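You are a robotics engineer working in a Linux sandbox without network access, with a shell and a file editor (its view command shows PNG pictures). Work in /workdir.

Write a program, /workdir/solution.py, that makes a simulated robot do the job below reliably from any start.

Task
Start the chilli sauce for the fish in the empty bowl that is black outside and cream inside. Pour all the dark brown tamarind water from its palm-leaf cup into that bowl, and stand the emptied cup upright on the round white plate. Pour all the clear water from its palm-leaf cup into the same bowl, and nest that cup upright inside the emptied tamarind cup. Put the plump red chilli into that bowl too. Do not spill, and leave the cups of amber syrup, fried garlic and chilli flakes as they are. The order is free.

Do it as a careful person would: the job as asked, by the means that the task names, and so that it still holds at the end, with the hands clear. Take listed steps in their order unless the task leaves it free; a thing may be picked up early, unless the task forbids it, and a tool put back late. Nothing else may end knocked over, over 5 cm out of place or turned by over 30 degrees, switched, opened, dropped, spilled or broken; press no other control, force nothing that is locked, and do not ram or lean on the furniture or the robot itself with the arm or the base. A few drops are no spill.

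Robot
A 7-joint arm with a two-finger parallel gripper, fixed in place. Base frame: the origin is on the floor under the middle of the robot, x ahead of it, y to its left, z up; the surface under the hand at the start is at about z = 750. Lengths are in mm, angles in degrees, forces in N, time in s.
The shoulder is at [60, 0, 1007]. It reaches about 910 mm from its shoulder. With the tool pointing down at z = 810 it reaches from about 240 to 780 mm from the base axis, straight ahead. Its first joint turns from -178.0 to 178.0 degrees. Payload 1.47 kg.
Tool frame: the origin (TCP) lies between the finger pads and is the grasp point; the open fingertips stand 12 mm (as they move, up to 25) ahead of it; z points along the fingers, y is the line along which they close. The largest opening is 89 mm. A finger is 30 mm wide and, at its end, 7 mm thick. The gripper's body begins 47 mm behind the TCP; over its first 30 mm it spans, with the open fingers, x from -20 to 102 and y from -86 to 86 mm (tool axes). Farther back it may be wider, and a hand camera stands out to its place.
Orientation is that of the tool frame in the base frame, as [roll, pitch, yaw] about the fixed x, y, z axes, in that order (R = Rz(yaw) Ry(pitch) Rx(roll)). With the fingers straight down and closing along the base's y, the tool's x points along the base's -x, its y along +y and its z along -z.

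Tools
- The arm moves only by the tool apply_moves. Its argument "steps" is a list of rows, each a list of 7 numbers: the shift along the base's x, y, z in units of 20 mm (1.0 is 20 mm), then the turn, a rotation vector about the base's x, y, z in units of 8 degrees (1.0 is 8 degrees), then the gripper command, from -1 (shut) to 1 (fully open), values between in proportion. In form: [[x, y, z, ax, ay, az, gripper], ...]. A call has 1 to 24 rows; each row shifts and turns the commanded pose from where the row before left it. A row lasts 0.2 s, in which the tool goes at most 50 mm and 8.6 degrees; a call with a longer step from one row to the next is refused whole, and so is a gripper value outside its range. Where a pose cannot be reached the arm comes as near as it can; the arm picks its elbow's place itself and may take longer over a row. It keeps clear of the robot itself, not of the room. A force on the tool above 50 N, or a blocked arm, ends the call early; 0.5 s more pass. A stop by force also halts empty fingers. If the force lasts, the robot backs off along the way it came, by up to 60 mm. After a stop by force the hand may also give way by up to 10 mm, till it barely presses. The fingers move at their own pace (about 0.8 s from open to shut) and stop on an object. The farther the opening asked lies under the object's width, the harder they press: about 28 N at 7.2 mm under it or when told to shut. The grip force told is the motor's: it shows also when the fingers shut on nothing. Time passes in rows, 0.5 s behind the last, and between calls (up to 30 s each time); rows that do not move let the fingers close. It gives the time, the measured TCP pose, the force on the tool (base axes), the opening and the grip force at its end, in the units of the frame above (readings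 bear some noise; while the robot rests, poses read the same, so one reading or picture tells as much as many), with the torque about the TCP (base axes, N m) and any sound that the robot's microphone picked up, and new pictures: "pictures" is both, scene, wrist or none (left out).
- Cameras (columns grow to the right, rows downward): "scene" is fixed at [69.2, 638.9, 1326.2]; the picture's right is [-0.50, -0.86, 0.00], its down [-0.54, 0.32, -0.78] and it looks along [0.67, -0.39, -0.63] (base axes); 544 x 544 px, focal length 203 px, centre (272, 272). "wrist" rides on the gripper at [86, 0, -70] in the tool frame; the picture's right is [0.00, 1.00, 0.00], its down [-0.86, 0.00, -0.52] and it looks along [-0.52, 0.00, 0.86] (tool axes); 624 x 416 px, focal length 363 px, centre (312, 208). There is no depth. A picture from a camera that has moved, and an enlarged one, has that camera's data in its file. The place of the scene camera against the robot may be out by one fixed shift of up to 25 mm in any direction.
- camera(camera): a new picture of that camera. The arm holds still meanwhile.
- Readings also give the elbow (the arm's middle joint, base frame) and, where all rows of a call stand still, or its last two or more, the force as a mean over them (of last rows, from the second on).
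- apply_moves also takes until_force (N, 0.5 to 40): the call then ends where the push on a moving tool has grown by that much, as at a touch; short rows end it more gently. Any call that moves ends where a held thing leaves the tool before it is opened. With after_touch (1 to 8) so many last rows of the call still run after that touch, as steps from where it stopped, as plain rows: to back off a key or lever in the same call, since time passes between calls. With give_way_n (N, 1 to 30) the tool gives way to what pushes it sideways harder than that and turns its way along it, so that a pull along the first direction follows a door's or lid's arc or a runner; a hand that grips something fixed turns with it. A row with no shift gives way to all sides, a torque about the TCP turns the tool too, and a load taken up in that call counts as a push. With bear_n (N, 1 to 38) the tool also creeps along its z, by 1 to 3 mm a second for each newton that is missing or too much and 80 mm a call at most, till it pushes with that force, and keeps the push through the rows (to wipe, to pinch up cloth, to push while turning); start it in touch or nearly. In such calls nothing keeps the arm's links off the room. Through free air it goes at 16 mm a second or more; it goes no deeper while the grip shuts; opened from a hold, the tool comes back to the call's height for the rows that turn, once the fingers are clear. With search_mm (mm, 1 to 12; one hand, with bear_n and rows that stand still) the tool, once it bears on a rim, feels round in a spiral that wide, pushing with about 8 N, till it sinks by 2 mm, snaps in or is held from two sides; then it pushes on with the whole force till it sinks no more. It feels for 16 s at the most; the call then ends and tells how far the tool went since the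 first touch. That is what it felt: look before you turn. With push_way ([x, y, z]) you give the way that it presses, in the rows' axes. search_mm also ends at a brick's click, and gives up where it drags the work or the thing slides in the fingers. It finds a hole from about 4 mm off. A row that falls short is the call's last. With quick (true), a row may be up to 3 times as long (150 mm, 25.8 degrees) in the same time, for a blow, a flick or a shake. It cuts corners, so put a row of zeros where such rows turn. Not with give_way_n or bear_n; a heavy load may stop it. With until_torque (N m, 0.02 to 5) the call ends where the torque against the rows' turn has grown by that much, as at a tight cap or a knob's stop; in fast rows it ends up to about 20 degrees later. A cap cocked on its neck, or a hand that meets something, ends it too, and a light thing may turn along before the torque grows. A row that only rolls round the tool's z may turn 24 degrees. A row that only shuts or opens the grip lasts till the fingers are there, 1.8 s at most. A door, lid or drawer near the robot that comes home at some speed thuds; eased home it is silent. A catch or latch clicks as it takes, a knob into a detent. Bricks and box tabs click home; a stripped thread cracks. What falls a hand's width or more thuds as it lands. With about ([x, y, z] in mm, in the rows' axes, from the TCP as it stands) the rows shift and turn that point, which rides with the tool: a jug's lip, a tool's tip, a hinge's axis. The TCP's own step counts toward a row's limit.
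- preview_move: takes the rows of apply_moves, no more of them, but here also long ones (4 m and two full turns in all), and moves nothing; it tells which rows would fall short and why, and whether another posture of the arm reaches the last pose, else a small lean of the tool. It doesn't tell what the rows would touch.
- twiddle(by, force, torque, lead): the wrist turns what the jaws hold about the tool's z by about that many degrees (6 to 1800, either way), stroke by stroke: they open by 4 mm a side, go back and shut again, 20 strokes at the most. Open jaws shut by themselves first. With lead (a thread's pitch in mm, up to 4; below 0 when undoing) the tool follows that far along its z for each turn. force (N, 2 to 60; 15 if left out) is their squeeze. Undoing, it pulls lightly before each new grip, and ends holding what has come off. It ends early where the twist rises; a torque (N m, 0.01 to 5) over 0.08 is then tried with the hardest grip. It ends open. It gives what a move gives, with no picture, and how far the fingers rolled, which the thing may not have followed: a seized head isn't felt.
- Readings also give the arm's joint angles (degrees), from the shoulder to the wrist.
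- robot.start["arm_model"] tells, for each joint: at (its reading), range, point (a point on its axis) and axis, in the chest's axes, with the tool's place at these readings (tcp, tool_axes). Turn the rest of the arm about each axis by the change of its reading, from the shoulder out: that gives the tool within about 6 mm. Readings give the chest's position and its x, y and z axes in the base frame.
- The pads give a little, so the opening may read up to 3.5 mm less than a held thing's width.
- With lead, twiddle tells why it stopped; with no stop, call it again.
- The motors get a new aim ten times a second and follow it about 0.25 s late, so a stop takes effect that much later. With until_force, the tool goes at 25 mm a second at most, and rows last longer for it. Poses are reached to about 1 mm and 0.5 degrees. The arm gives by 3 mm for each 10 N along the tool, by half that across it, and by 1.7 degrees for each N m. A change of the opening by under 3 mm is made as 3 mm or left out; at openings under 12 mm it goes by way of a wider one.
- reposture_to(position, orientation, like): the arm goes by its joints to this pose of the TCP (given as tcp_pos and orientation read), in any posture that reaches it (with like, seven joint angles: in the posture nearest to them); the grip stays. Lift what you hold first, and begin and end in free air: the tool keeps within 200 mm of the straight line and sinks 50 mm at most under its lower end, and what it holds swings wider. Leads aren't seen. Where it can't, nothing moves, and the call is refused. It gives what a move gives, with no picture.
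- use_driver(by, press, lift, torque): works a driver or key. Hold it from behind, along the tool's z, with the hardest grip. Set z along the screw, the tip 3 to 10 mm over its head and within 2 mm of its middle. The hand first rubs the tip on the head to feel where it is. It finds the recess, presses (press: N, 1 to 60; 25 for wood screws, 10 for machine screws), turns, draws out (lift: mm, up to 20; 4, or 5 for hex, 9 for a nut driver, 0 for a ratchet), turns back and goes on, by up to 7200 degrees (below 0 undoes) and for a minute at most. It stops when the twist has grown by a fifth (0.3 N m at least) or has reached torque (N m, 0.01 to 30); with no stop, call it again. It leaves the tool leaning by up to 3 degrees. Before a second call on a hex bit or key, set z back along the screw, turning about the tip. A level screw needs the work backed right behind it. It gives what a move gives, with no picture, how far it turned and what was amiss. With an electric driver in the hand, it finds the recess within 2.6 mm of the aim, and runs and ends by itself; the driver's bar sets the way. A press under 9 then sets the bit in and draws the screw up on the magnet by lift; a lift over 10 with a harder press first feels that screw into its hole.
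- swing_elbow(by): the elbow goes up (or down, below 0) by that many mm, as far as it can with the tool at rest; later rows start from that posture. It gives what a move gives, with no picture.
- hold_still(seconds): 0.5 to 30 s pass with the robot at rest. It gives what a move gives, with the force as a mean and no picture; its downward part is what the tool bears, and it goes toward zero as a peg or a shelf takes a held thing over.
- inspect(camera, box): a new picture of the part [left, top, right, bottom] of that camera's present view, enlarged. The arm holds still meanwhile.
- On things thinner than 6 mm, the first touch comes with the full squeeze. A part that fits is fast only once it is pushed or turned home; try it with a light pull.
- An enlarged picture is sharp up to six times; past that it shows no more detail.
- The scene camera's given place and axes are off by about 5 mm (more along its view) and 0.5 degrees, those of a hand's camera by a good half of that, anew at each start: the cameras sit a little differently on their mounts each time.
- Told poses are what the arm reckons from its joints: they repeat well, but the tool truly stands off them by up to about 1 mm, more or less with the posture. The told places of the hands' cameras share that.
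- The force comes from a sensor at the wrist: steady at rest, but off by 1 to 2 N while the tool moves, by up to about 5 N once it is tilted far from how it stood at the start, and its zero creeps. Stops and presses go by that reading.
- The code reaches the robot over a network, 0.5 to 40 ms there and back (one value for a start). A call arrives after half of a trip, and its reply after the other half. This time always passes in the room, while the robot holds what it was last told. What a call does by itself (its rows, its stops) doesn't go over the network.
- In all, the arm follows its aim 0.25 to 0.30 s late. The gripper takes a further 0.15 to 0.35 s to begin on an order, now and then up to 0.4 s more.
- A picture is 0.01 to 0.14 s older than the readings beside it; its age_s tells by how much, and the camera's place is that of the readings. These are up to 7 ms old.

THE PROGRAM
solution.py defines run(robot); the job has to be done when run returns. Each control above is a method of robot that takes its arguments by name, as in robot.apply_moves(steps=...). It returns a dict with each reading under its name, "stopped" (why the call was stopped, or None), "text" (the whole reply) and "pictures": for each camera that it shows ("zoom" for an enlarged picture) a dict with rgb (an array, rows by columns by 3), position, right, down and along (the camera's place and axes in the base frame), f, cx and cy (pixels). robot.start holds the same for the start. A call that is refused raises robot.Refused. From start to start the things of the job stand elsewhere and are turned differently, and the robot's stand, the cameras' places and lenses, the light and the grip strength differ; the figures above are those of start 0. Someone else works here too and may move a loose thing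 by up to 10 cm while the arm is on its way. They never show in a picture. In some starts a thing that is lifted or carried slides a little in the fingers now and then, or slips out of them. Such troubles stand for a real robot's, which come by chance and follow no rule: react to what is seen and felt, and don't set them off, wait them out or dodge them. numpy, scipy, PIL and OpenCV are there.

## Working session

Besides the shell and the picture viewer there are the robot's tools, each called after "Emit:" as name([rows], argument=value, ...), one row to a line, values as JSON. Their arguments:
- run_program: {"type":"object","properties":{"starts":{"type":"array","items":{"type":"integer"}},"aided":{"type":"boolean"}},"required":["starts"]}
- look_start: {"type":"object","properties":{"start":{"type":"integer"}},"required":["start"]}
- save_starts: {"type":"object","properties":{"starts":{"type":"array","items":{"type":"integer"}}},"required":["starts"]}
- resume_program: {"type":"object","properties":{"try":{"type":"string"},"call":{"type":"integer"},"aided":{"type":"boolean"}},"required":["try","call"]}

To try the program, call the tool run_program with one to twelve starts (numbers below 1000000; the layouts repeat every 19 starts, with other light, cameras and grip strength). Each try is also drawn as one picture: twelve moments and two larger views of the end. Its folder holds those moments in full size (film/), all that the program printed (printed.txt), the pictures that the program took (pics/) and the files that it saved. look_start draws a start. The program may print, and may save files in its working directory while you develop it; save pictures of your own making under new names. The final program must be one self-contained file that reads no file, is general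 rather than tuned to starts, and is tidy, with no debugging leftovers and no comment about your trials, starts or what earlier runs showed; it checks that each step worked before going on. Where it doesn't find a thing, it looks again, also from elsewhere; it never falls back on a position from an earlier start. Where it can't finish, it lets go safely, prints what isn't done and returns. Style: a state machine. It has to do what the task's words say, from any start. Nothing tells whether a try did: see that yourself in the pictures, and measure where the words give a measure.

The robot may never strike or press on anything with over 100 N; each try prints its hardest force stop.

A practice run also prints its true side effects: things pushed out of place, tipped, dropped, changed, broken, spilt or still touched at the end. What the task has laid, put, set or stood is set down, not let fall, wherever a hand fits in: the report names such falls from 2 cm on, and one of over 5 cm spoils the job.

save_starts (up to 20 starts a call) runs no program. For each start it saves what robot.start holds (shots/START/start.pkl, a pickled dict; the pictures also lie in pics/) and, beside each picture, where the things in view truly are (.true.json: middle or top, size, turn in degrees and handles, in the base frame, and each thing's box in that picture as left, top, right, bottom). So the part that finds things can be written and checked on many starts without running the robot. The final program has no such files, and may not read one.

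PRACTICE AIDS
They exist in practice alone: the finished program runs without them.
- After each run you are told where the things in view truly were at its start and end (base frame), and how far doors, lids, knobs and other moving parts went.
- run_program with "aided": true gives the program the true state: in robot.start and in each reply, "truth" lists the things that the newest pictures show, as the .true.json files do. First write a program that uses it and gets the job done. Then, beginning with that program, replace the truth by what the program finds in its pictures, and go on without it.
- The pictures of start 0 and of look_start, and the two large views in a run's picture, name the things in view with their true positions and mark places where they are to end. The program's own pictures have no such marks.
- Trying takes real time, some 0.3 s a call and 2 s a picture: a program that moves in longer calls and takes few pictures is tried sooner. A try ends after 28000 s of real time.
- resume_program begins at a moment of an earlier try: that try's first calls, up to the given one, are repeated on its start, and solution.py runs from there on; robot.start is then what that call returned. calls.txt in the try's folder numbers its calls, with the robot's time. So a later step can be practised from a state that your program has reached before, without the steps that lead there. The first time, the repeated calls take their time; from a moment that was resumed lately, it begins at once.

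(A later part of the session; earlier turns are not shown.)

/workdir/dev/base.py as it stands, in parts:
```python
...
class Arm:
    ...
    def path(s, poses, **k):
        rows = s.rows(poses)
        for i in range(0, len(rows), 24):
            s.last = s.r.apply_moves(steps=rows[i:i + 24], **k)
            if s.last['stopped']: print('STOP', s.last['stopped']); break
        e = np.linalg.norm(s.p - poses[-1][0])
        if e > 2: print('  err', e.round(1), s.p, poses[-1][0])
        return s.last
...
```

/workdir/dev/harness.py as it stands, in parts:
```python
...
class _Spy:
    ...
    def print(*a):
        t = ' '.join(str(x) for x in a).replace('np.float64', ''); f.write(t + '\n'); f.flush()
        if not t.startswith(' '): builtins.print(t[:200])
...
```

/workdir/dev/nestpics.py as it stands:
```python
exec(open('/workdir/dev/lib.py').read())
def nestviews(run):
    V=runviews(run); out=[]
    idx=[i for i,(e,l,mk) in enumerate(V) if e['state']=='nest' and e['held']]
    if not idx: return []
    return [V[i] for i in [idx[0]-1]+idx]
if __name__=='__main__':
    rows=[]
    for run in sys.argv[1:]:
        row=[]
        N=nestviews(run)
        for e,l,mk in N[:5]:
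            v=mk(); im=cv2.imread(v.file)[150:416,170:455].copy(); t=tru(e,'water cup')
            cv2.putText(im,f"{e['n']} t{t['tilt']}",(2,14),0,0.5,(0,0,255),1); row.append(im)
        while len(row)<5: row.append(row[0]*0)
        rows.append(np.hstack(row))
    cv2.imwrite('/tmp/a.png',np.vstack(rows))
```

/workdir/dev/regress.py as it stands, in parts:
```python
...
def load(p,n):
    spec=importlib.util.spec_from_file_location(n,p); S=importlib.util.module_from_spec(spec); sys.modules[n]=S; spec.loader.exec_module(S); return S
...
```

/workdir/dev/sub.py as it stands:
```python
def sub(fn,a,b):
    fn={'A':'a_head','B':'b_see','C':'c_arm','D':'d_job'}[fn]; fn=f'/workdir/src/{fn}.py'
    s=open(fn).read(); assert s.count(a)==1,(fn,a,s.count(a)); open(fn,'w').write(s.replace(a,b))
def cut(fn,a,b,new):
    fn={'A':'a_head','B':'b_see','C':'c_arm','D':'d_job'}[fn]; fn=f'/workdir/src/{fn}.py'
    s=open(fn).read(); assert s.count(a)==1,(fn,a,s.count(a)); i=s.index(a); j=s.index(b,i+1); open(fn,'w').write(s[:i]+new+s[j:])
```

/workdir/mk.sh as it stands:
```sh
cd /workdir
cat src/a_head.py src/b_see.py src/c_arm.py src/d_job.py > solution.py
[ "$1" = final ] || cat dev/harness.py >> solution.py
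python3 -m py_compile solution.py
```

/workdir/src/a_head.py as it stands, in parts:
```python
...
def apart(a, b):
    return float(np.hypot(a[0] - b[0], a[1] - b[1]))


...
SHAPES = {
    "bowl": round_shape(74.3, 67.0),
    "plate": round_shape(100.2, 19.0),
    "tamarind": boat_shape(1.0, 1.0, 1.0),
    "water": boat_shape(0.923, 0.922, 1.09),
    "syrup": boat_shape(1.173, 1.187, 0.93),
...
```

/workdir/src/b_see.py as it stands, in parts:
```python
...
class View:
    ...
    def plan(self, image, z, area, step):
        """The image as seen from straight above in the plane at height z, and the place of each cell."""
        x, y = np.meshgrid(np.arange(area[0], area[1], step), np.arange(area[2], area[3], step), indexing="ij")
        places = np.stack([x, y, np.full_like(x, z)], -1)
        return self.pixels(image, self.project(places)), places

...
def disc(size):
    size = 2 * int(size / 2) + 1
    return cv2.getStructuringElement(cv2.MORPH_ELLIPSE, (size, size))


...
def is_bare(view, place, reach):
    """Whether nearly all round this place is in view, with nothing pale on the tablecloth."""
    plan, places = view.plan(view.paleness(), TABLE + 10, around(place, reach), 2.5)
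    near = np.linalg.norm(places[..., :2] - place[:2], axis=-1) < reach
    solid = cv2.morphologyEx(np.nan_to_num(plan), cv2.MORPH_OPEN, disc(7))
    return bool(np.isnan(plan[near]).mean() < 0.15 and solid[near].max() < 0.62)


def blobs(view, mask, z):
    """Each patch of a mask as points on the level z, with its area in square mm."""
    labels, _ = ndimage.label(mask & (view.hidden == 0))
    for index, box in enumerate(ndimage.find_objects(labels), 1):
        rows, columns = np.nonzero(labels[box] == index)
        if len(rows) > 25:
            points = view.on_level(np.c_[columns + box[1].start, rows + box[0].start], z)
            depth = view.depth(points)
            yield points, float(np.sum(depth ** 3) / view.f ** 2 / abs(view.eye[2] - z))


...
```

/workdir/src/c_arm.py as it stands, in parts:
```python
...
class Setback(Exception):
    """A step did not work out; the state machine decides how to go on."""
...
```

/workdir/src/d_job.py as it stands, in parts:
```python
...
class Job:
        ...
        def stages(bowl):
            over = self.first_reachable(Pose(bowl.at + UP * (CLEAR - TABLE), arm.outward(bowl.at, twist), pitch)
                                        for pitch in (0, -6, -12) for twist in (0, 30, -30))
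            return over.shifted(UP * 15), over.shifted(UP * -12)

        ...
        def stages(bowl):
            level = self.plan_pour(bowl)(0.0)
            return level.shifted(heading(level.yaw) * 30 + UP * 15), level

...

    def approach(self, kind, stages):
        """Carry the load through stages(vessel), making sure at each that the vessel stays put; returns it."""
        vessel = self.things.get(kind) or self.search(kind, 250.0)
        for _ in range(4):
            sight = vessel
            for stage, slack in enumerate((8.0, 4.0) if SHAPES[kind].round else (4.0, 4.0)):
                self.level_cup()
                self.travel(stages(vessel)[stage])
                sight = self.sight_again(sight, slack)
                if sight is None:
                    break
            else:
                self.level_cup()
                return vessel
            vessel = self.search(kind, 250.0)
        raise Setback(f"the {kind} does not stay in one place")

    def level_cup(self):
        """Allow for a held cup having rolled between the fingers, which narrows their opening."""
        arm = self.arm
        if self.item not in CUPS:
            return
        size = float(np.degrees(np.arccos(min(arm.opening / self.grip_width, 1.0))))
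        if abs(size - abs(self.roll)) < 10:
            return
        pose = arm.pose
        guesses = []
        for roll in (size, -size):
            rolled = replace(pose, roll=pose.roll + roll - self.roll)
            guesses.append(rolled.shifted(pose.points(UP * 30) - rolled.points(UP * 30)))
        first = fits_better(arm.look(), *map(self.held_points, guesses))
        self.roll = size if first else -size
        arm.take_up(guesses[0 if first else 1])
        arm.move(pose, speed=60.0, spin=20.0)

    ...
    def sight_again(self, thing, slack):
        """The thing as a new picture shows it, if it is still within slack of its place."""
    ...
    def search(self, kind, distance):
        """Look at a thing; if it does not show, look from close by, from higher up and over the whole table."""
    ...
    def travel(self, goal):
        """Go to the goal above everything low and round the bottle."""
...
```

View /tmp/a.png

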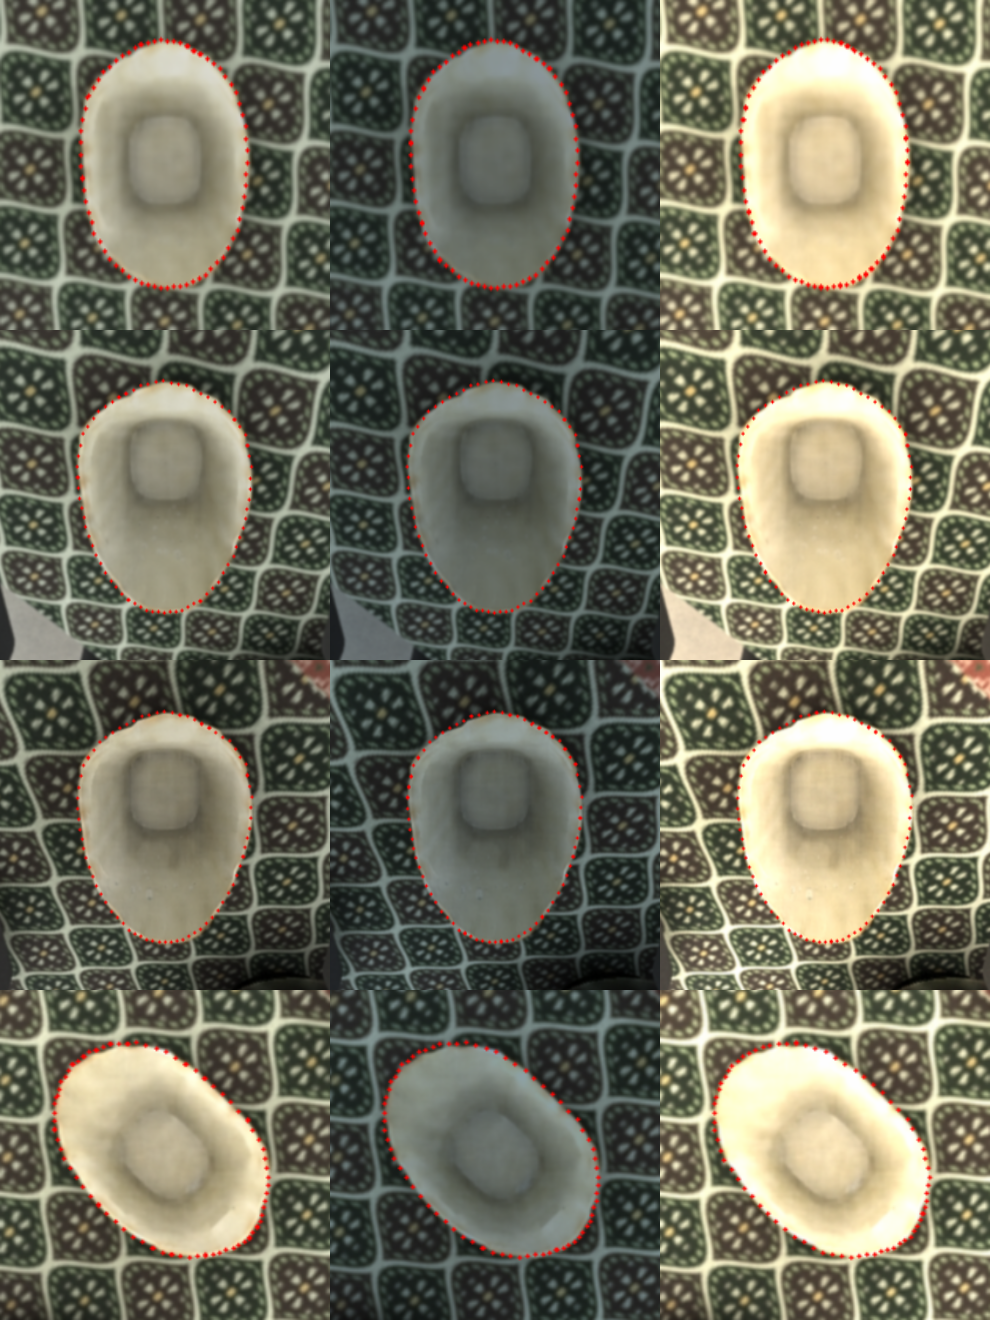

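```bash
cd /workdir && python3 - <<'E'
import sys; sys.path.insert(0,'dev')
from sub import *
cut('B','''    solid = cv2.morphologyEx(np.nan_to_num(plan), cv2.MORPH_OPEN, disc(7))''','def blobs','''    solid = cv2.morphologyEx(np.nan_to_num(plan), cv2.MORPH_OPEN, disc(7))[near]
    return bool(np.isnan(plan[near]).mean() < 0.15 and solid.max() < min(np.percentile(solid, 30) + 0.4, 0.9))


''')
cut('D','''    def approach(self, kind, stages):''','''    def level_cup''','''    def approach(self, kind, stages):
        """Carry the load through stages(vessel), making sure at each that the vessel stays put; returns it.

        Glare may hide the vessel at a stage; then two searches that agree on its place have to do.
        """
        vessel, confirmed = self.things.get(kind) or self.search(kind, 250.0), False
        for attempt in range(5):
            sight = vessel
            for stage, slack in enumerate((8.0, 4.0) if SHAPES[kind].round else (4.0, 4.0)):
                self.level_cup()
                self.travel(stages(vessel)[stage])
                sight = self.sight_again(sight, slack) or (sight if confirmed and stage == 0 else None)
                if sight is None:
                    break
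            else:
                self.level_cup()
                return vessel
            before, vessel = vessel, self.search(kind, 250.0)
            confirmed = attempt > 0 and apart(before.at, vessel.at) < 4.0
        raise Setback(f"the {kind} does not stay in one place")

''')
E
grep "refit" /tmp/stress.txt | awk '{print $1,$2,$4}' | head -0; python3 - <<'E'
import pickle,glob,re
# which stage were the GONE calls at?  height of the TCP
for l in open('/tmp/stress.txt'):
    if ' refit ' in l:
        s,g,_,n=l.split()[:4]; run=(glob.glob('/workdir/runs/078_start'+s)+glob.glob('/workdir/runs/076_start'+s))[0]
        L=pickle.load(open(run+'/log.pkl','rb')); print(g,round(L[int(n[1:])-2]['reply']['tcp_pos'][2]),end='; ')
E
```

```text
110warm 883; 110mag 883; 135n 883; 135n 883; 135n 882; 135n 883; 135n 883; 110warm 883; 110cool 883; 110mag 883; 135n 882; 135n 883; 110cool 882; 110cool 884; 110cool 883; 110mag 882; 110mag 884; 110mag 883; 135n 882; 135n 884; 135n 883; 135n 854; 110mag 882; 135n 884; 135n 882; 135n 884; 135n 882; 135n 882; 135n 882; 135n 883; 110warm 882; 135n 882; 135n 882; 135n 882; 135n 882; 135n 883; 135n 883; 135n 884; 135n 883; 110mag 883; 135n 882; 135n 852; 135n 883; 110warm 882; 110mag 882; 135n 882; 135n 882; 
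```

```bash
cd /workdir && python3 - <<'E'
import sys; sys.path.insert(0,'dev')
from sub import *
sub('D','''        Glare may hide the vessel at a stage; then two searches that agree on its place have to do.
''','''        Glare may hide the vessel at the first stage, which is let pass once a search has found it unmoved.
''')
sub('D','''        vessel, confirmed = self.things.get(kind) or self.search(kind, 250.0), False
        for attempt in range(5):''','''        vessel, unmoved = self.things.get(kind) or self.search(kind, 250.0), False
        for _ in range(4):''')
sub('D','(sight if confirmed and stage == 0 else None)','(sight if unmoved and stage == 0 else None)')
sub('D','''            confirmed = attempt > 0 and apart(before.at, vessel.at) < 4.0''','''            unmoved = apart(before.at, vessel.at) < 4.0''')
E
export OMP_NUM_THREADS=1 OPENBLAS_NUM_THREADS=1; python3 dev/stress.py 110warm,110cool,55cool,135n is_bare,chilli_shows_in,holds_liquid runs/078_* runs/076_start200[012457] 2>&1 | grep -v "^done\|^$" | head; grep find_bottles /tmp/stress.txt | grep NEW | cut -c1-100; grep "find_cups.*NEW" /tmp/stress.txt | grep -v water | cut -c1-100;  grep "find_dishes.*NEW" /tmp/stress.txt | cut -c1-100
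```

```text
2006 110warm find_bottles #8 survey/None NEW bottle[694. 616.] y0 1.00/0.36
2006 110grn find_bottles #8 survey/None NEW bottle[693. 619.] y0 1.00/0.50
2006 55cool find_bottles #8 survey/None NEW bottle[691. 620.] y0 1.00/0.62
2008 110warm find_bottles #8 survey/None NEW bottle[638. 530.] y0 1.00/0.80
2008 110warm find_bottles #8 survey/None NEW bottle[760. 566.] y0 1.00/0.52
2008 110cool find_bottles #8 survey/None NEW bottle[629. 515.] y0 1.00/3.35
2008 110grn find_bottles #8 survey/None NEW bottle[760. 566.] y0 1.00/0.51
2008 110mag find_bottles #8 survey/None NEW bottle[629. 515.] y0 1.00/3.00
2008 55n find_bottles #8 survey/None NEW bottle[760. 566.] y0 1.00/0.54
2008 55cool find_bottles #8 survey/None NEW bottle[760. 566.] y0 1.00/0.53
2011 110warm find_bottles #8 survey/None NEW bottle[688. 533.] y0 1.00/0.83
2011 110cool find_bottles #8 survey/None NEW bottle[676. 517.] y0 1.00/3.67
2011 110mag find_bottles #8 survey/None NEW bottle[678. 523.] y0 1.00/2.19
2010 110warm find_bottles #8 survey/None NEW bottle[758. 669.] y0 1.00/1.08
2012 110warm find_bottles #8 survey/None NEW bottle[638. 532.] y0 1.00/0.80
2012 110warm find_bottles #8 survey/None NEW bottle[762. 565.] y0 1.00/0.50
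2012 110cool find_bottles #8 survey/None NEW bottle[629. 515.] y0 1.00/3.32
2012 110grn find_bottles #8 survey/None NEW bottle[763. 565.] y0 1.00/0.49
58 110warm find_bottles #8 survey/None NEW bottle[639. 530.] y0 1.00/0.73
58 110warm find_bottles #8 survey/None NEW bottle[763. 569.] y0 1.00/0.94
58 110cool find_bottles #8 survey/None NEW bottle[629. 516.] y0 1.00/3.27
58 110grn find_bottles #8 survey/None NEW bottle[763. 569.] y0 1.00/0.93
58 55cool find_bottles #8 survey/None NEW bottle[763. 569.] y0 1.00/0.98
65 110warm find_bottles #8 survey/None NEW bottle[755. 667.] y0 1.00/1.03
2001 110warm find_bottles #8 survey/None NEW bottle[757. 666.] y0 1.00/0.81
2004 110warm find_bottles #8 survey/None NEW bottle[691. 532.] y0 1.00/0.92
2004 110cool find_bottles #8 survey/None NEW bottle[679. 515.] y0 1.00/3.65
2004 110mag find_bottles #8 survey/None NEW bottle[680. 519.] y0 1.00/2.55
58 110warm find_dishes #8 survey/None NEW plate[405. 218.] y-0 0.99/0.37
58 110cool find_dishes #8 survey/None NEW plate[405. 218.] y-0 0.99/0.37
58 110grn find_dishes #8 survey/None NEW plate[405. 218.] y0 0.99/0.37
58 110mag find_dishes #8 survey/None NEW plate[405. 218.] y-0 0.99/0.37
58 55cool find_dishes #8 survey/None NEW plate[405. 218.] y-1 0.99/0.36
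58 135n find_dishes #8 survey/None NEW plate[406. 217.] y0 0.99/0.37
```

```bash
cd /workdir && sh mk.sh final && cp solution.py dev/final_v4.py && awk 'length>120' solution.py | wc -l; diff dev/final_v3.py solution.py
```

```text
0
342c342,345
<     """What a cup holds, from the colour in its middle as a share of its wall's colour; None if hidden."""
---
>     """What a cup holds, from the colour in its middle as a share of its wall's colour; None if hidden.
> 
>     Clear water hardly shows in glare, so an empty cup counts as holding water too.
>     """
356,358c359
<     if red < 0.55 and green < 0.85 * red + 0.07:
<         return "tamarind"
<     if blue < 0.85 * red:
---
>     if red > 0.55 and blue < 0.75 * red:
360c361
<     return "water" if blue > 1.02 * red and green < 0.9 else "nothing"
---
>     return "tamarind" if red < 0.65 and green < 0.85 * red + 0.07 else "water"
370c371
<         if contents in SHAPES:
---
>         if contents:
372c373
<             if cup.support > 0.7 and cup.seen > 0.55 and cup_contents(view, cup) == contents:
---
>             if cup.support > 0.75 and cup.seen > 0.55 and cup_contents(view, cup) == contents:
401,402c402
<     return [cup for cup in cups
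<             if cup.support > 0.7 and cup.seen > 0.55 and cup_contents(view, cup) in ("nothing", "water")]
---
>     return [cup for cup in cups if cup.support > 0.7 and cup.seen > 0.55 and cup_contents(view, cup) == "water"]
441,442c441,442
<     solid = cv2.morphologyEx(np.nan_to_num(plan), cv2.MORPH_OPEN, disc(7))
<     return bool(np.isnan(plan[near]).mean() < 0.15 and solid[near].max() < 0.62)
---
>     solid = cv2.morphologyEx(np.nan_to_num(plan), cv2.MORPH_OPEN, disc(7))[near]
>     return bool(np.isnan(plan[near]).mean() < 0.15 and solid.max() < min(np.percentile(solid, 30) + 0.4, 0.9))
461,462c461,465
<     red = (view.redness() > 0.85) & (view.rgb[..., 2] > 0.75 * view.rgb[..., 1])
<     return ndimage.binary_fill_holes(cv2.morphologyEx(red.astype(np.uint8), cv2.MORPH_CLOSE, disc(5)))
---
>     """Chilli red, with the paler highlights beside it; the reddish cloth has too little blue to count."""
>     redness, green, blue = view.redness(), view.rgb[..., 1], view.rgb[..., 2]
>     deep = ((redness > 0.85) & (blue > 0.75 * green)).astype(np.uint8)
>     red = deep | (cv2.dilate(deep, disc(13)) & (redness > 0.5) & (blue > 0.95 * green))
>     return ndimage.binary_fill_holes(cv2.morphologyEx(red, cv2.MORPH_CLOSE, disc(5)))
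1059,1060c1062,1066
<         """Carry the load through stages(vessel), making sure at each that the vessel stays put; returns it."""
<         vessel = self.things.get(kind) or self.search(kind, 250.0)
---
>         """Carry the load through stages(vessel), making sure at each that the vessel stays put; returns it.
> 
>         Glare may hide the vessel at the first stage, which is let pass once a search has found it unmoved.
>         """
>         vessel, unmoved = self.things.get(kind) or self.search(kind, 250.0), False
1066c1072
<                 sight = self.sight_again(sight, slack)
---
>                 sight = self.sight_again(sight, slack) or (sight if unmoved and stage == 0 else None)
1072c1078,1079
<             vessel = self.search(kind, 250.0)
---
>             before, vessel = vessel, self.search(kind, 250.0)
>             unmoved = apart(before.at, vessel.at) < 4.0
1172c1179,1180
<             found = [cup for cup in find_cups(view, area) if cup.kind == kind]
---
>             found = [cup for cup in find_cups(view, area)
>                      if cup.kind == kind and (kind == "tamarind" or not self.is_other_cup(cup))]
1222c1230
<         last = self.things.get("tamarind")
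---
>         last, poured = self.things.get("tamarind"), "water poured" in self.done
1226a1235,1237
>         def nested(cup):
>             return poured and cup is not None and gap_share(self.view, cup) > 0.2
> 
1228c1239
<         if cup is None or cup.support < 0.9:
---
>         if cup is None or cup.support < 0.9 or (poured and not nested(cup)):
1231c1242
<         self.note("water placed", cup is not None and gap_share(self.view, cup) > 0.2)
---
>         self.note("water placed", nested(cup))
```

Emit:
run_program(starts=[5001,20,1001,1050])

```text
start 5001: the program ran to its end; ended at 236 s after 143 calls; force stops 0; side effects: none; picture: runs/081_start5001/film.png
truly, at the start (base frame, mm): tamarind cup middle [581.0, 262.0, 772.0], turned -65.0 degrees; cereal bowl middle [333.0, 56.0, 784.0], turned -70.0 degrees; side plate middle [391.0, 520.0, 760.0], turned 52.0 degrees; water cup middle [607.0, 150.0, 774.0], turned 6.0 degrees; plump red chilli middle [543.0, 34.0, 759.0], turned -108.0 degrees
truly, at the end (base frame, mm): tamarind cup middle [393.0, 526.0, 778.0], turned -31.0 degrees; cereal bowl middle [332.0, 57.0, 784.0], turned -69.0 degrees; side plate middle [391.0, 520.0, 760.0], turned 52.0 degrees; water cup middle [393.0, 526.0, 786.0], turned -33.0 degrees; plump red chilli middle [329.0, 58.0, 772.0], turned -175.0 degrees; palm syrup cup middle [662.0, 4.0, 770.0], turned -110.0 degrees

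start 20: the program ran to its end; ended at 231 s after 146 calls; force stops 0; side effects: none; picture: runs/081_start20/film.png
truly, at the start (base frame, mm): tamarind cup middle [620.0, 214.0, 772.0], turned 5.0 degrees; cereal bowl middle [321.0, -62.0, 784.0], turned -139.0 degrees; side plate middle [405.0, 219.0, 760.0], turned 116.0 degrees; water cup middle [542.0, 16.0, 774.0], turned 175.0 degrees; plump red chilli middle [592.0, -196.0, 759.0], turned -4.0 degrees
truly, at the end (base frame, mm): tamarind cup middle [406.0, 222.0, 778.0], turned 123.0 degrees; cereal bowl middle [321.0, -62.0, 784.0], turned -139.0 degrees; side plate middle [405.0, 219.0, 760.0], turned 116.0 degrees; water cup middle [406.0, 221.0, 786.0], turned 123.0 degrees; plump red chilli middle [324.0, -63.0, 772.0], turned -7.0 degrees; cap middle [637.0, 521.0, 1034.0], turned -90.0 degrees; garlic cup middle [626.0, 370.0, 770.0], turned 28.0 degrees; palm syrup cup middle [662.0, -46.0, 770.0], turned -110.0 degrees; small banana leaf middle [772.0, 255.0, 771.0], its own corners [[715.0, 347.0, 775.0], [714.0, 170.0, 774.0], [828.0, 165.0, 770.0], [838.0, 341.0, 770.0]], 100% lying open

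start 1001: the program ran to its end; ended at 256 s after 160 calls; force stops 0; side effects: spilled 8 ml or g; something was spilt; picture: runs/081_start1001/film.png
truly, at the start (base frame, mm): tamarind cup middle [512.0, 340.0, 772.0], turned -90.0 degrees; cereal bowl middle [433.0, 134.0, 784.0], turned -91.0 degrees; side plate middle [306.0, 334.0, 760.0], turned 86.0 degrees; water cup middle [549.0, -58.0, 774.0], turned -105.0 degrees; plump red chilli middle [392.0, -138.0, 759.0], turned 166.0 degrees; cap middle [637.0, 521.0, 1034.0], turned -90.0 degrees
truly, at the end (base frame, mm): tamarind cup middle [302.0, 335.0, 778.0], turned -36.0 degrees; cereal bowl middle [433.0, 134.0, 784.0], turned -91.0 degrees; side plate middle [306.0, 334.0, 760.0], turned 86.0 degrees; water cup middle [301.0, 335.0, 786.0], turned -36.0 degrees; plump red chilli middle [429.0, 134.0, 770.0], turned -160.0 degrees; cap middle [637.0, 521.0, 1034.0], turned -90.0 degrees; garlic cup middle [626.0, 370.0, 770.0], turned 28.0 degrees; palm syrup cup middle [662.0, -46.0, 770.0], turned -110.0 degrees; small banana leaf middle [772.0, 255.0, 771.0], its own corners [[715.0, 347.0, 775.0], [714.0, 170.0, 774.0], [828.0, 165.0, 770.0], [838.0, 341.0, 770.0]], 100% lying open
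pick: the thing slipped out of the fingers
The tamarind cup was full when it fell; some may have been spilt.

start 1050: the program ran to its end; ended at 229 s after 139 calls; force stops 0; side effects: none; picture: runs/081_start1050/film.png
truly, at the start (base frame, mm): tamarind cup middle [621.0, 347.0, 772.0], turned -72.0 degrees; cereal bowl middle [424.0, 76.0, 784.0], turned -5.0 degrees; side plate middle [383.0, 495.0, 760.0], turned -116.0 degrees; water cup middle [615.0, 221.0, 774.0], turned -169.0 degrees; plump red chilli middle [278.0, 29.0, 759.0], turned 169.0 degrees
truly, at the end (base frame, mm): tamarind cup middle [386.0, 495.0, 778.0], turned -33.0 degrees; cereal bowl middle [423.0, 77.0, 784.0], turned -4.0 degrees; side plate middle [383.0, 495.0, 760.0], turned -116.0 degrees; water cup middle [386.0, 495.0, 786.0], turned -32.0 degrees; plump red chilli middle [420.0, 76.0, 772.0], turned -173.0 degrees; palm syrup cup middle [662.0, 54.0, 770.0], turned -110.0 degrees
```

```bash
cd /workdir && grep -l "slipped out" runs/*/printed.txt | while read f; do r=$(dirname $f); echo "$r: $(grep -A1 "slipped out" $f | tr '\n' '|' | cut -c1-200)"; done; echo; head -40 dev/slipexp.py; echo ------; head -30 dev/pollexp.py; echo -----; cat dev/slid.py | head -30
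```

```text
runs/024_start1: lay_chilli: the thing slipped out of the fingers|INJECT drop ('stand', 'tamarind') 85|stand: the thing slipped out of the fingers|INJECT drop ('nest', 'water') 138|nest: the thing slipped out of the f
runs/024_start14: lay_chilli: the thing slipped out of the fingers|INJECT drop ('stand', 'tamarind') 91|stand: the thing slipped out of the fingers|INJECT drop ('nest', 'water') 174|nest: the thing slipped out of the f
runs/024_start6: lay_chilli: the thing slipped out of the fingers|INJECT drop ('stand', 'tamarind') 84|stand: the thing slipped out of the fingers|pick: the tamarind cannot be found|
runs/025_start204: pick: the thing slipped out of the fingers|
runs/025_start210: pick: the thing slipped out of the fingers|
runs/031_start15:     raise Dropped("the thing slipped out of the fingers")|<run_path>.Dropped: the thing slipped out of the fingers|
runs/038_start302: pick: the thing slipped out of the fingers|pick: the water cannot be found|
runs/038_start304: pick: the thing slipped out of the fingers|
runs/038_start305: pick: the thing slipped out of the fingers|
runs/057_start314: pick: the thing slipped out of the fingers|The tamarind cup was full when it fell; some may have been spilt.|
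runs/074_start26: park: the thing slipped out of the fingers|
runs/076_start2003: pick: the thing slipped out of the fingers|The tamarind cup was full when it fell; some may have been spilt.|
runs/079_start5000: pick: the thing slipped out of the fingers|The tamarind cup was full when it fell; some may have been spilt.|
runs/081_start1001: pick: the thing slipped out of the fingers|The tamarind cup was full when it fell; some may have been spilt.|

def trial(robot,under,dz=0.0,pitch=0.0,dx=0.0):
    arm,truth=setup(robot)
    p=arm.pose
    if dz or pitch or dx: arm.move(replace(p,at=p.at+UP*dz+heading(p.yaw)*dx,pitch=p.pitch+pitch),speed=30,spin=20)
    arm.grip(70); arm.grip(64-under); w=arm.opening
    print('grip',w,arm.reading['grasp_force'],end=' ')
    z=arm.tool[0][2]; T0,_=truth()
    try: arm.move(arm.pose.shifted(UP*92),speed=70); print('HELD',arm.opening,arm.reading['grasp_force'],end=' ')
    except Setback as s: print('lost at',round(arm.tool[0][2]-z),arm.opening,end=' ')
    arm.wait(1.0)
    T,W=truth(); print(np.subtract(T['centre'],T0['centre']),T['tilt'],arm.opening)
    if arm.reading['grasp_force']>2: arm.lower(arm.pose.at_height(z-2),force=2.5); arm.grip(OPEN)
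    arm.move(arm.pose.at_height(900)); arm.move(Pose(np.array([300.,-250,900]),arm.outward([300,-250]))); arm.look()
------

def run(robot):
    np.set_printoptions(suppress=True, precision=1)
    job=Job(robot); arm=job.arm
    def tr():
        arm.look(); return [t for t in arm.reading['truth'] if t['name']==NAME+' cup'][0]
    arm.grip(OPEN)
    arm.reposture(job.viewpoint(np.array([520.,250,TABLE]),520.0,180.0,CAMERA_LEAN,CAMERA_LEAN))
    for k in range(3):
        T=tr(); thing=Thing(NAME,np.array([*T['centre'][:2],TABLE]),T['yaw'])
        GRIP_HEIGHT[NAME]=HEIGHT
        grasp=job.plan_grasp(thing,OPEN); grasp=replace(grasp,pitch=grasp.pitch+PITCH); job.travel(grasp.shifted(UP*(55,40,36)[k]))
    arm.lower(grasp,step=4.0)
    W=GRIP_WIDTH[NAME]
    arm.grip(W+6); arm.grip(W-UNDER); w=arm.opening; T0=tr(); z=arm.tool[0][2]
    out='grip %.1f %.0fN tilt %s |'%(w,arm.reading['grasp_force'],T0['tilt'])
    import time
    f=open('poll.txt','w')
    try:
        arm.move(arm.pose.shifted(UP*92),speed=70); T=tr(); last=None
        print('lifted',arm.reading['clock'],arm.tool[0],arm.opening,file=f)
        for k in range(600):
            r=robot.preview_move(steps=[[0,0,0.1,0,0,0,0]])
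            T=[t for t in r['truth'] if t['name']==NAME+' cup'][0]; now=(T['centre'],T['yaw'],T['tilt'],T['size'])
            if now!=last: print(k,now,file=f,flush=True)
            last=now; time.sleep(0.005)
        arm.wait(0.5); print('end',arm.reading['clock'],arm.opening,file=f,flush=True)
        arm.lower(arm.pose.at_height(z-2),force=2.5); arm.grip(OPEN)
    except Setback as s:
        out+=' LOST at %.0f'%(arm.tool[0][2]-z)
-----
__name__='x'; exec(open('/workdir/dev/nestpics.py').read())
def pose_of(e,l):
    tcp=np.array(l['tcp_pos']); R=Rotation.from_euler('xyz',l['orientation'],degrees=True).as_matrix()
    ax=R@e['hold'][1].T; return tcp-ax@e['hold'][0],ax
def feats(v,mode):
    im=np.log(v.rgb[...,1]+10) if mode==0 else np.log((v.rgb[...,0]+10)/(v.rgb[...,2]+10))
    return cv2.GaussianBlur(im,(0,0),1.0)-cv2.GaussianBlur(im,(0,0),3.0)
def shift(v0,v1,pts,mode):
    mask=cv2.fillConvexPoly(np.zeros_like(v0.hidden),cv2.convexHull(v0.project(pts).round().astype(np.int32)),1)
    mask=cv2.erode(mask&(1-v0.hidden),disc(9))[12:-12,12:-12]
    a,b=feats(v0,mode),feats(v1,mode)
    m=cv2.matchTemplate(b,a[12:-12,12:-12],cv2.TM_CCORR_NORMED,mask=mask.astype(np.float32))
    u,w=np.unravel_index(m.argmax(),m.shape)
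    return '%d,%d %.2f'%(u-12,w-12,m[12,12])
for run in sys.argv[1:]:
    N=nestviews(run)
    if len(N)<4: continue
    e,l,mk=N[0]; v0=mk(); at,ax=pose_of(e,l)
    pts=(SHAPES['water'].rim*(0.95,0.9,1)@turn(e['flip']).T)@ax.T+at
    e1,l1,mk=N[-1] ; v1=mk()
    print(run[5:],int(e['flip']),'tilt',tru(e,'water cup')['tilt'],tru(e1,'water cup')['tilt'],'|',shift(v0,v1,pts,0),'|',shift(v0,v1,pts,1),'| touch',N[-1][1]['tcp_pos'][2],'grip',l['tcp_pos'][2])
```

```bash
cd /workdir && python3 - <<'E'
import pickle,glob
for r in sorted(glob.glob('runs/*/log.pkl')):
    try: L=pickle.load(open(r,'rb'))
    except Exception: continue
    if not isinstance(L,list) or not L or not isinstance(L[0],dict) or 'state' not in L[0]: continue
    for i,l in enumerate(L):
        s=l['reply'].get('stopped') or ''
        if 'left the tool' in s:
            p=[x for x in L[:i] if 'width' in x['reply']][-1]['reply']; q=l['reply']
            print(r[5:-8],l['n'],l['state'],l['item'],s[:18],'| before w',p['width'],'F',p['grasp_force'],'z',p['tcp_pos'][2],'t',p['clock'],'| after w',q['width'],'F',q['grasp_force'],'z',q['tcp_pos'][2],'t',q['clock'])
E
```

```text
025_start204 46 pick tamarind stopped in row 7:  | before w 63.8 F 27.9 z 780.2 t 68.8 | after w 50.2 F 0.1 z 850.0 t 70.8
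025_start210 47 pick tamarind stopped in row 6:  | before w 64.0 F 23.2 z 779.3 t 67.5 | after w 49.6 F 0.1 z 831.2 t 69.1
074_start26 133 park water stopped in row 3:  | before w 54.8 F 25.3 z 963.9 t 215.1 | after w 44.8 F 0.0 z 956.8 t 216.5
076_start2003 46 pick tamarind stopped in row 10: | before w 63.9 F 28.0 z 775.5 t 69.4 | after w 50.0 F 0.0 z 865.0 t 71.6
```

```bash
cd /workdir && for r in runs/0[2-5]*; do if grep -q "HELD\|lost at\|LOST at\|^grip " $r/printed.txt 2>/dev/null; then echo "$r [$(grep -a "^NAME=\|^UNDER=\|^ARGS\|^HEIGHT" $r/solution.py | head -1 | cut -c1-70)] $(head -3 $r/printed.txt | tr '\n' ' ' | cut -c1-170)"; fi; done | head -70; ls runs/*/poll.txt 2>/dev/null | head; sed -n 40,70p dev/slipexp.py; cat dev/gripexp.py | head -40
```

```text
runs/040_start302 [] grip 64.0 17.4 lost at 92 62.4 [-6. 26.  0.] 0 62.4 
runs/041_start304 [] grip 64.0 17.7 HELD 64.0 14.7 [ 0.  0. 79.] 5 64.0 
runs/042_start305 [] grip 64.1 17.3 lost at 48 61.6 [0. 5. 0.] 0 61.6 
runs/043_start204 [NAME='tamarind'; UNDER=1.6; HEIGHT=24; PITCH=0] grip 63.8 27N tilt 0 | HELD 63.8 27N slid 0 tilt 0 | carried 63.8 27N slid -0 tilt 0 
runs/043_start210 [NAME='tamarind'; UNDER=1.6; HEIGHT=24; PITCH=0] grip 64.0 22N tilt 0 | HELD 64.0 23N slid 0 tilt 0 | carried 64.0 22N slid 0 tilt 0 
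runs/043_start302 [NAME='tamarind'; UNDER=1.6; HEIGHT=24; PITCH=0] grip 64.0 28N tilt 0 | HELD 64.0 27N slid 0 tilt 0 LOST at 92 w 62.8 moved [ -8. -57.   3.] tilt 9 
runs/043_start304 [NAME='tamarind'; UNDER=1.6; HEIGHT=24; PITCH=0] grip 64.0 27N tilt 0 | HELD 64.0 28N slid 0 tilt 0 | carried 64.0 27N slid -0 tilt 0 
runs/043_start305 [NAME='tamarind'; UNDER=1.6; HEIGHT=24; PITCH=0] grip 64.1 21N tilt 0 | LOST at 92 w 61.9 moved [  4. -49.   0.] tilt 0 
runs/044_start210 [NAME='tamarind'; UNDER=14; HEIGHT=29; PITCH=0] grip 64.0 23N tilt 0 | 
runs/044_start302 [NAME='tamarind'; UNDER=14; HEIGHT=29; PITCH=0] grip 64.0 28N tilt 0 | LOST at 82 
runs/044_start305 [NAME='tamarind'; UNDER=14; HEIGHT=29; PITCH=0] grip 64.1 28N tilt 0 | 
runs/045_start302 [] grip 64.0 27.8 HELD 64.0 27.8 [-1.  0. 91.] 0 64.0 
runs/046_start304 [] grip 64.0 27.6 HELD 64.0 28.0 [-1.  1. 91.] 0 64.0 
runs/047_start305 [] grip 64.1 28.1 HELD 64.1 28.1 [-1.  0. 91.] 0 64.1 
runs/048_start204 [] grip 63.5 27.8 lost at 71 50.2 [ -2. -14.   0.] 0 50.2 
runs/049_start302 [] grip 64.0 27.9 HELD 64.0 28.0 [-1.  0. 92.] 0 64.0 
runs/050_start304 [] grip 64.0 28.1 HELD 64.0 27.8 [-1.  1. 92.] 0 64.0 
runs/051_start305 [] grip 64.1 28.2 HELD 64.1 27.5 [ 0. -1. 91.] 0 64.1 
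runs/044_start210/poll.txt
runs/044_start302/poll.txt
runs/044_start305/poll.txt
runs/055_start17/poll.txt
runs/055_start204/poll.txt
runs/055_start304/poll.txt
runs/055_start305/poll.txt

def run(robot):
    np.set_printoptions(suppress=True, precision=1)
    job=Job(robot); arm=job.arm
    def tr():
        arm.look(); return [t for t in arm.reading['truth'] if t['name']==NAME+' cup'][0]
    arm.grip(OPEN)
    arm.reposture(job.viewpoint(np.array([520.,250,TABLE]),520.0,180.0,CAMERA_LEAN,CAMERA_LEAN))
    for k in range(3):
        T=tr(); thing=Thing(NAME,np.array([*T['centre'][:2],TABLE]),T['yaw'])
        GRIP_HEIGHT[NAME]=HEIGHT
        grasp=job.plan_grasp(thing,OPEN); grasp=replace(grasp,pitch=grasp.pitch+PITCH); job.travel(grasp.shifted(UP*(55,40,36)[k]))
    arm.lower(grasp,step=4.0)
    W=GRIP_WIDTH[NAME]
    arm.grip(W+6); arm.grip(W-UNDER); w=arm.opening; T0=tr(); z=arm.tool[0][2]
    out='grip %.1f %.0fN tilt %s |'%(w,arm.reading['grasp_force'],T0['tilt'])
    try:
        arm.move(arm.pose.shifted(UP*92),speed=70); T=tr()
        out+=' HELD %.1f %.0fN slid %.0f tilt %s'%(arm.opening,arm.reading['grasp_force'],arm.tool[0][2]-z-T['centre'][2]+T0['centre'][2],T['tilt'])
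        arm.move(arm.pose.shifted(np.array([-120.,0,0])),speed=110); arm.wait(3.0); arm.move(arm.pose.shifted(np.array([120.,0,0])),speed=110); T=tr()
        out+=' | carried %.1f %.0fN slid %.0f tilt %s'%(arm.opening,arm.reading['grasp_force'],arm.tool[0][2]-z-T['centre'][2]+T0['centre'][2],T['tilt'])
        arm.lower(arm.pose.at_height(z-2),force=2.5); arm.grip(OPEN)
    except Setback as s:
        arm.wait(1.0); T=tr(); out+=' LOST at %.0f w %.1f moved %s tilt %s'%(arm.tool[0][2]-z,arm.opening,np.subtract(T['centre'],T0['centre']),T['tilt'])
    print(out)
    arm.move(arm.pose.at_height(900)); arm.move(Pose(np.array([300.,-250,900]),arm.outward([300,-250]))); arm.look()
```

```bash
cd /workdir && diff solution.py dev/final_v4.py && echo same && wc -l solution.py && ls runs | tail -5
```

```text
same
1368 solution.py
079_start5009
081_start1001
081_start1050
081_start20
081_start5001
```

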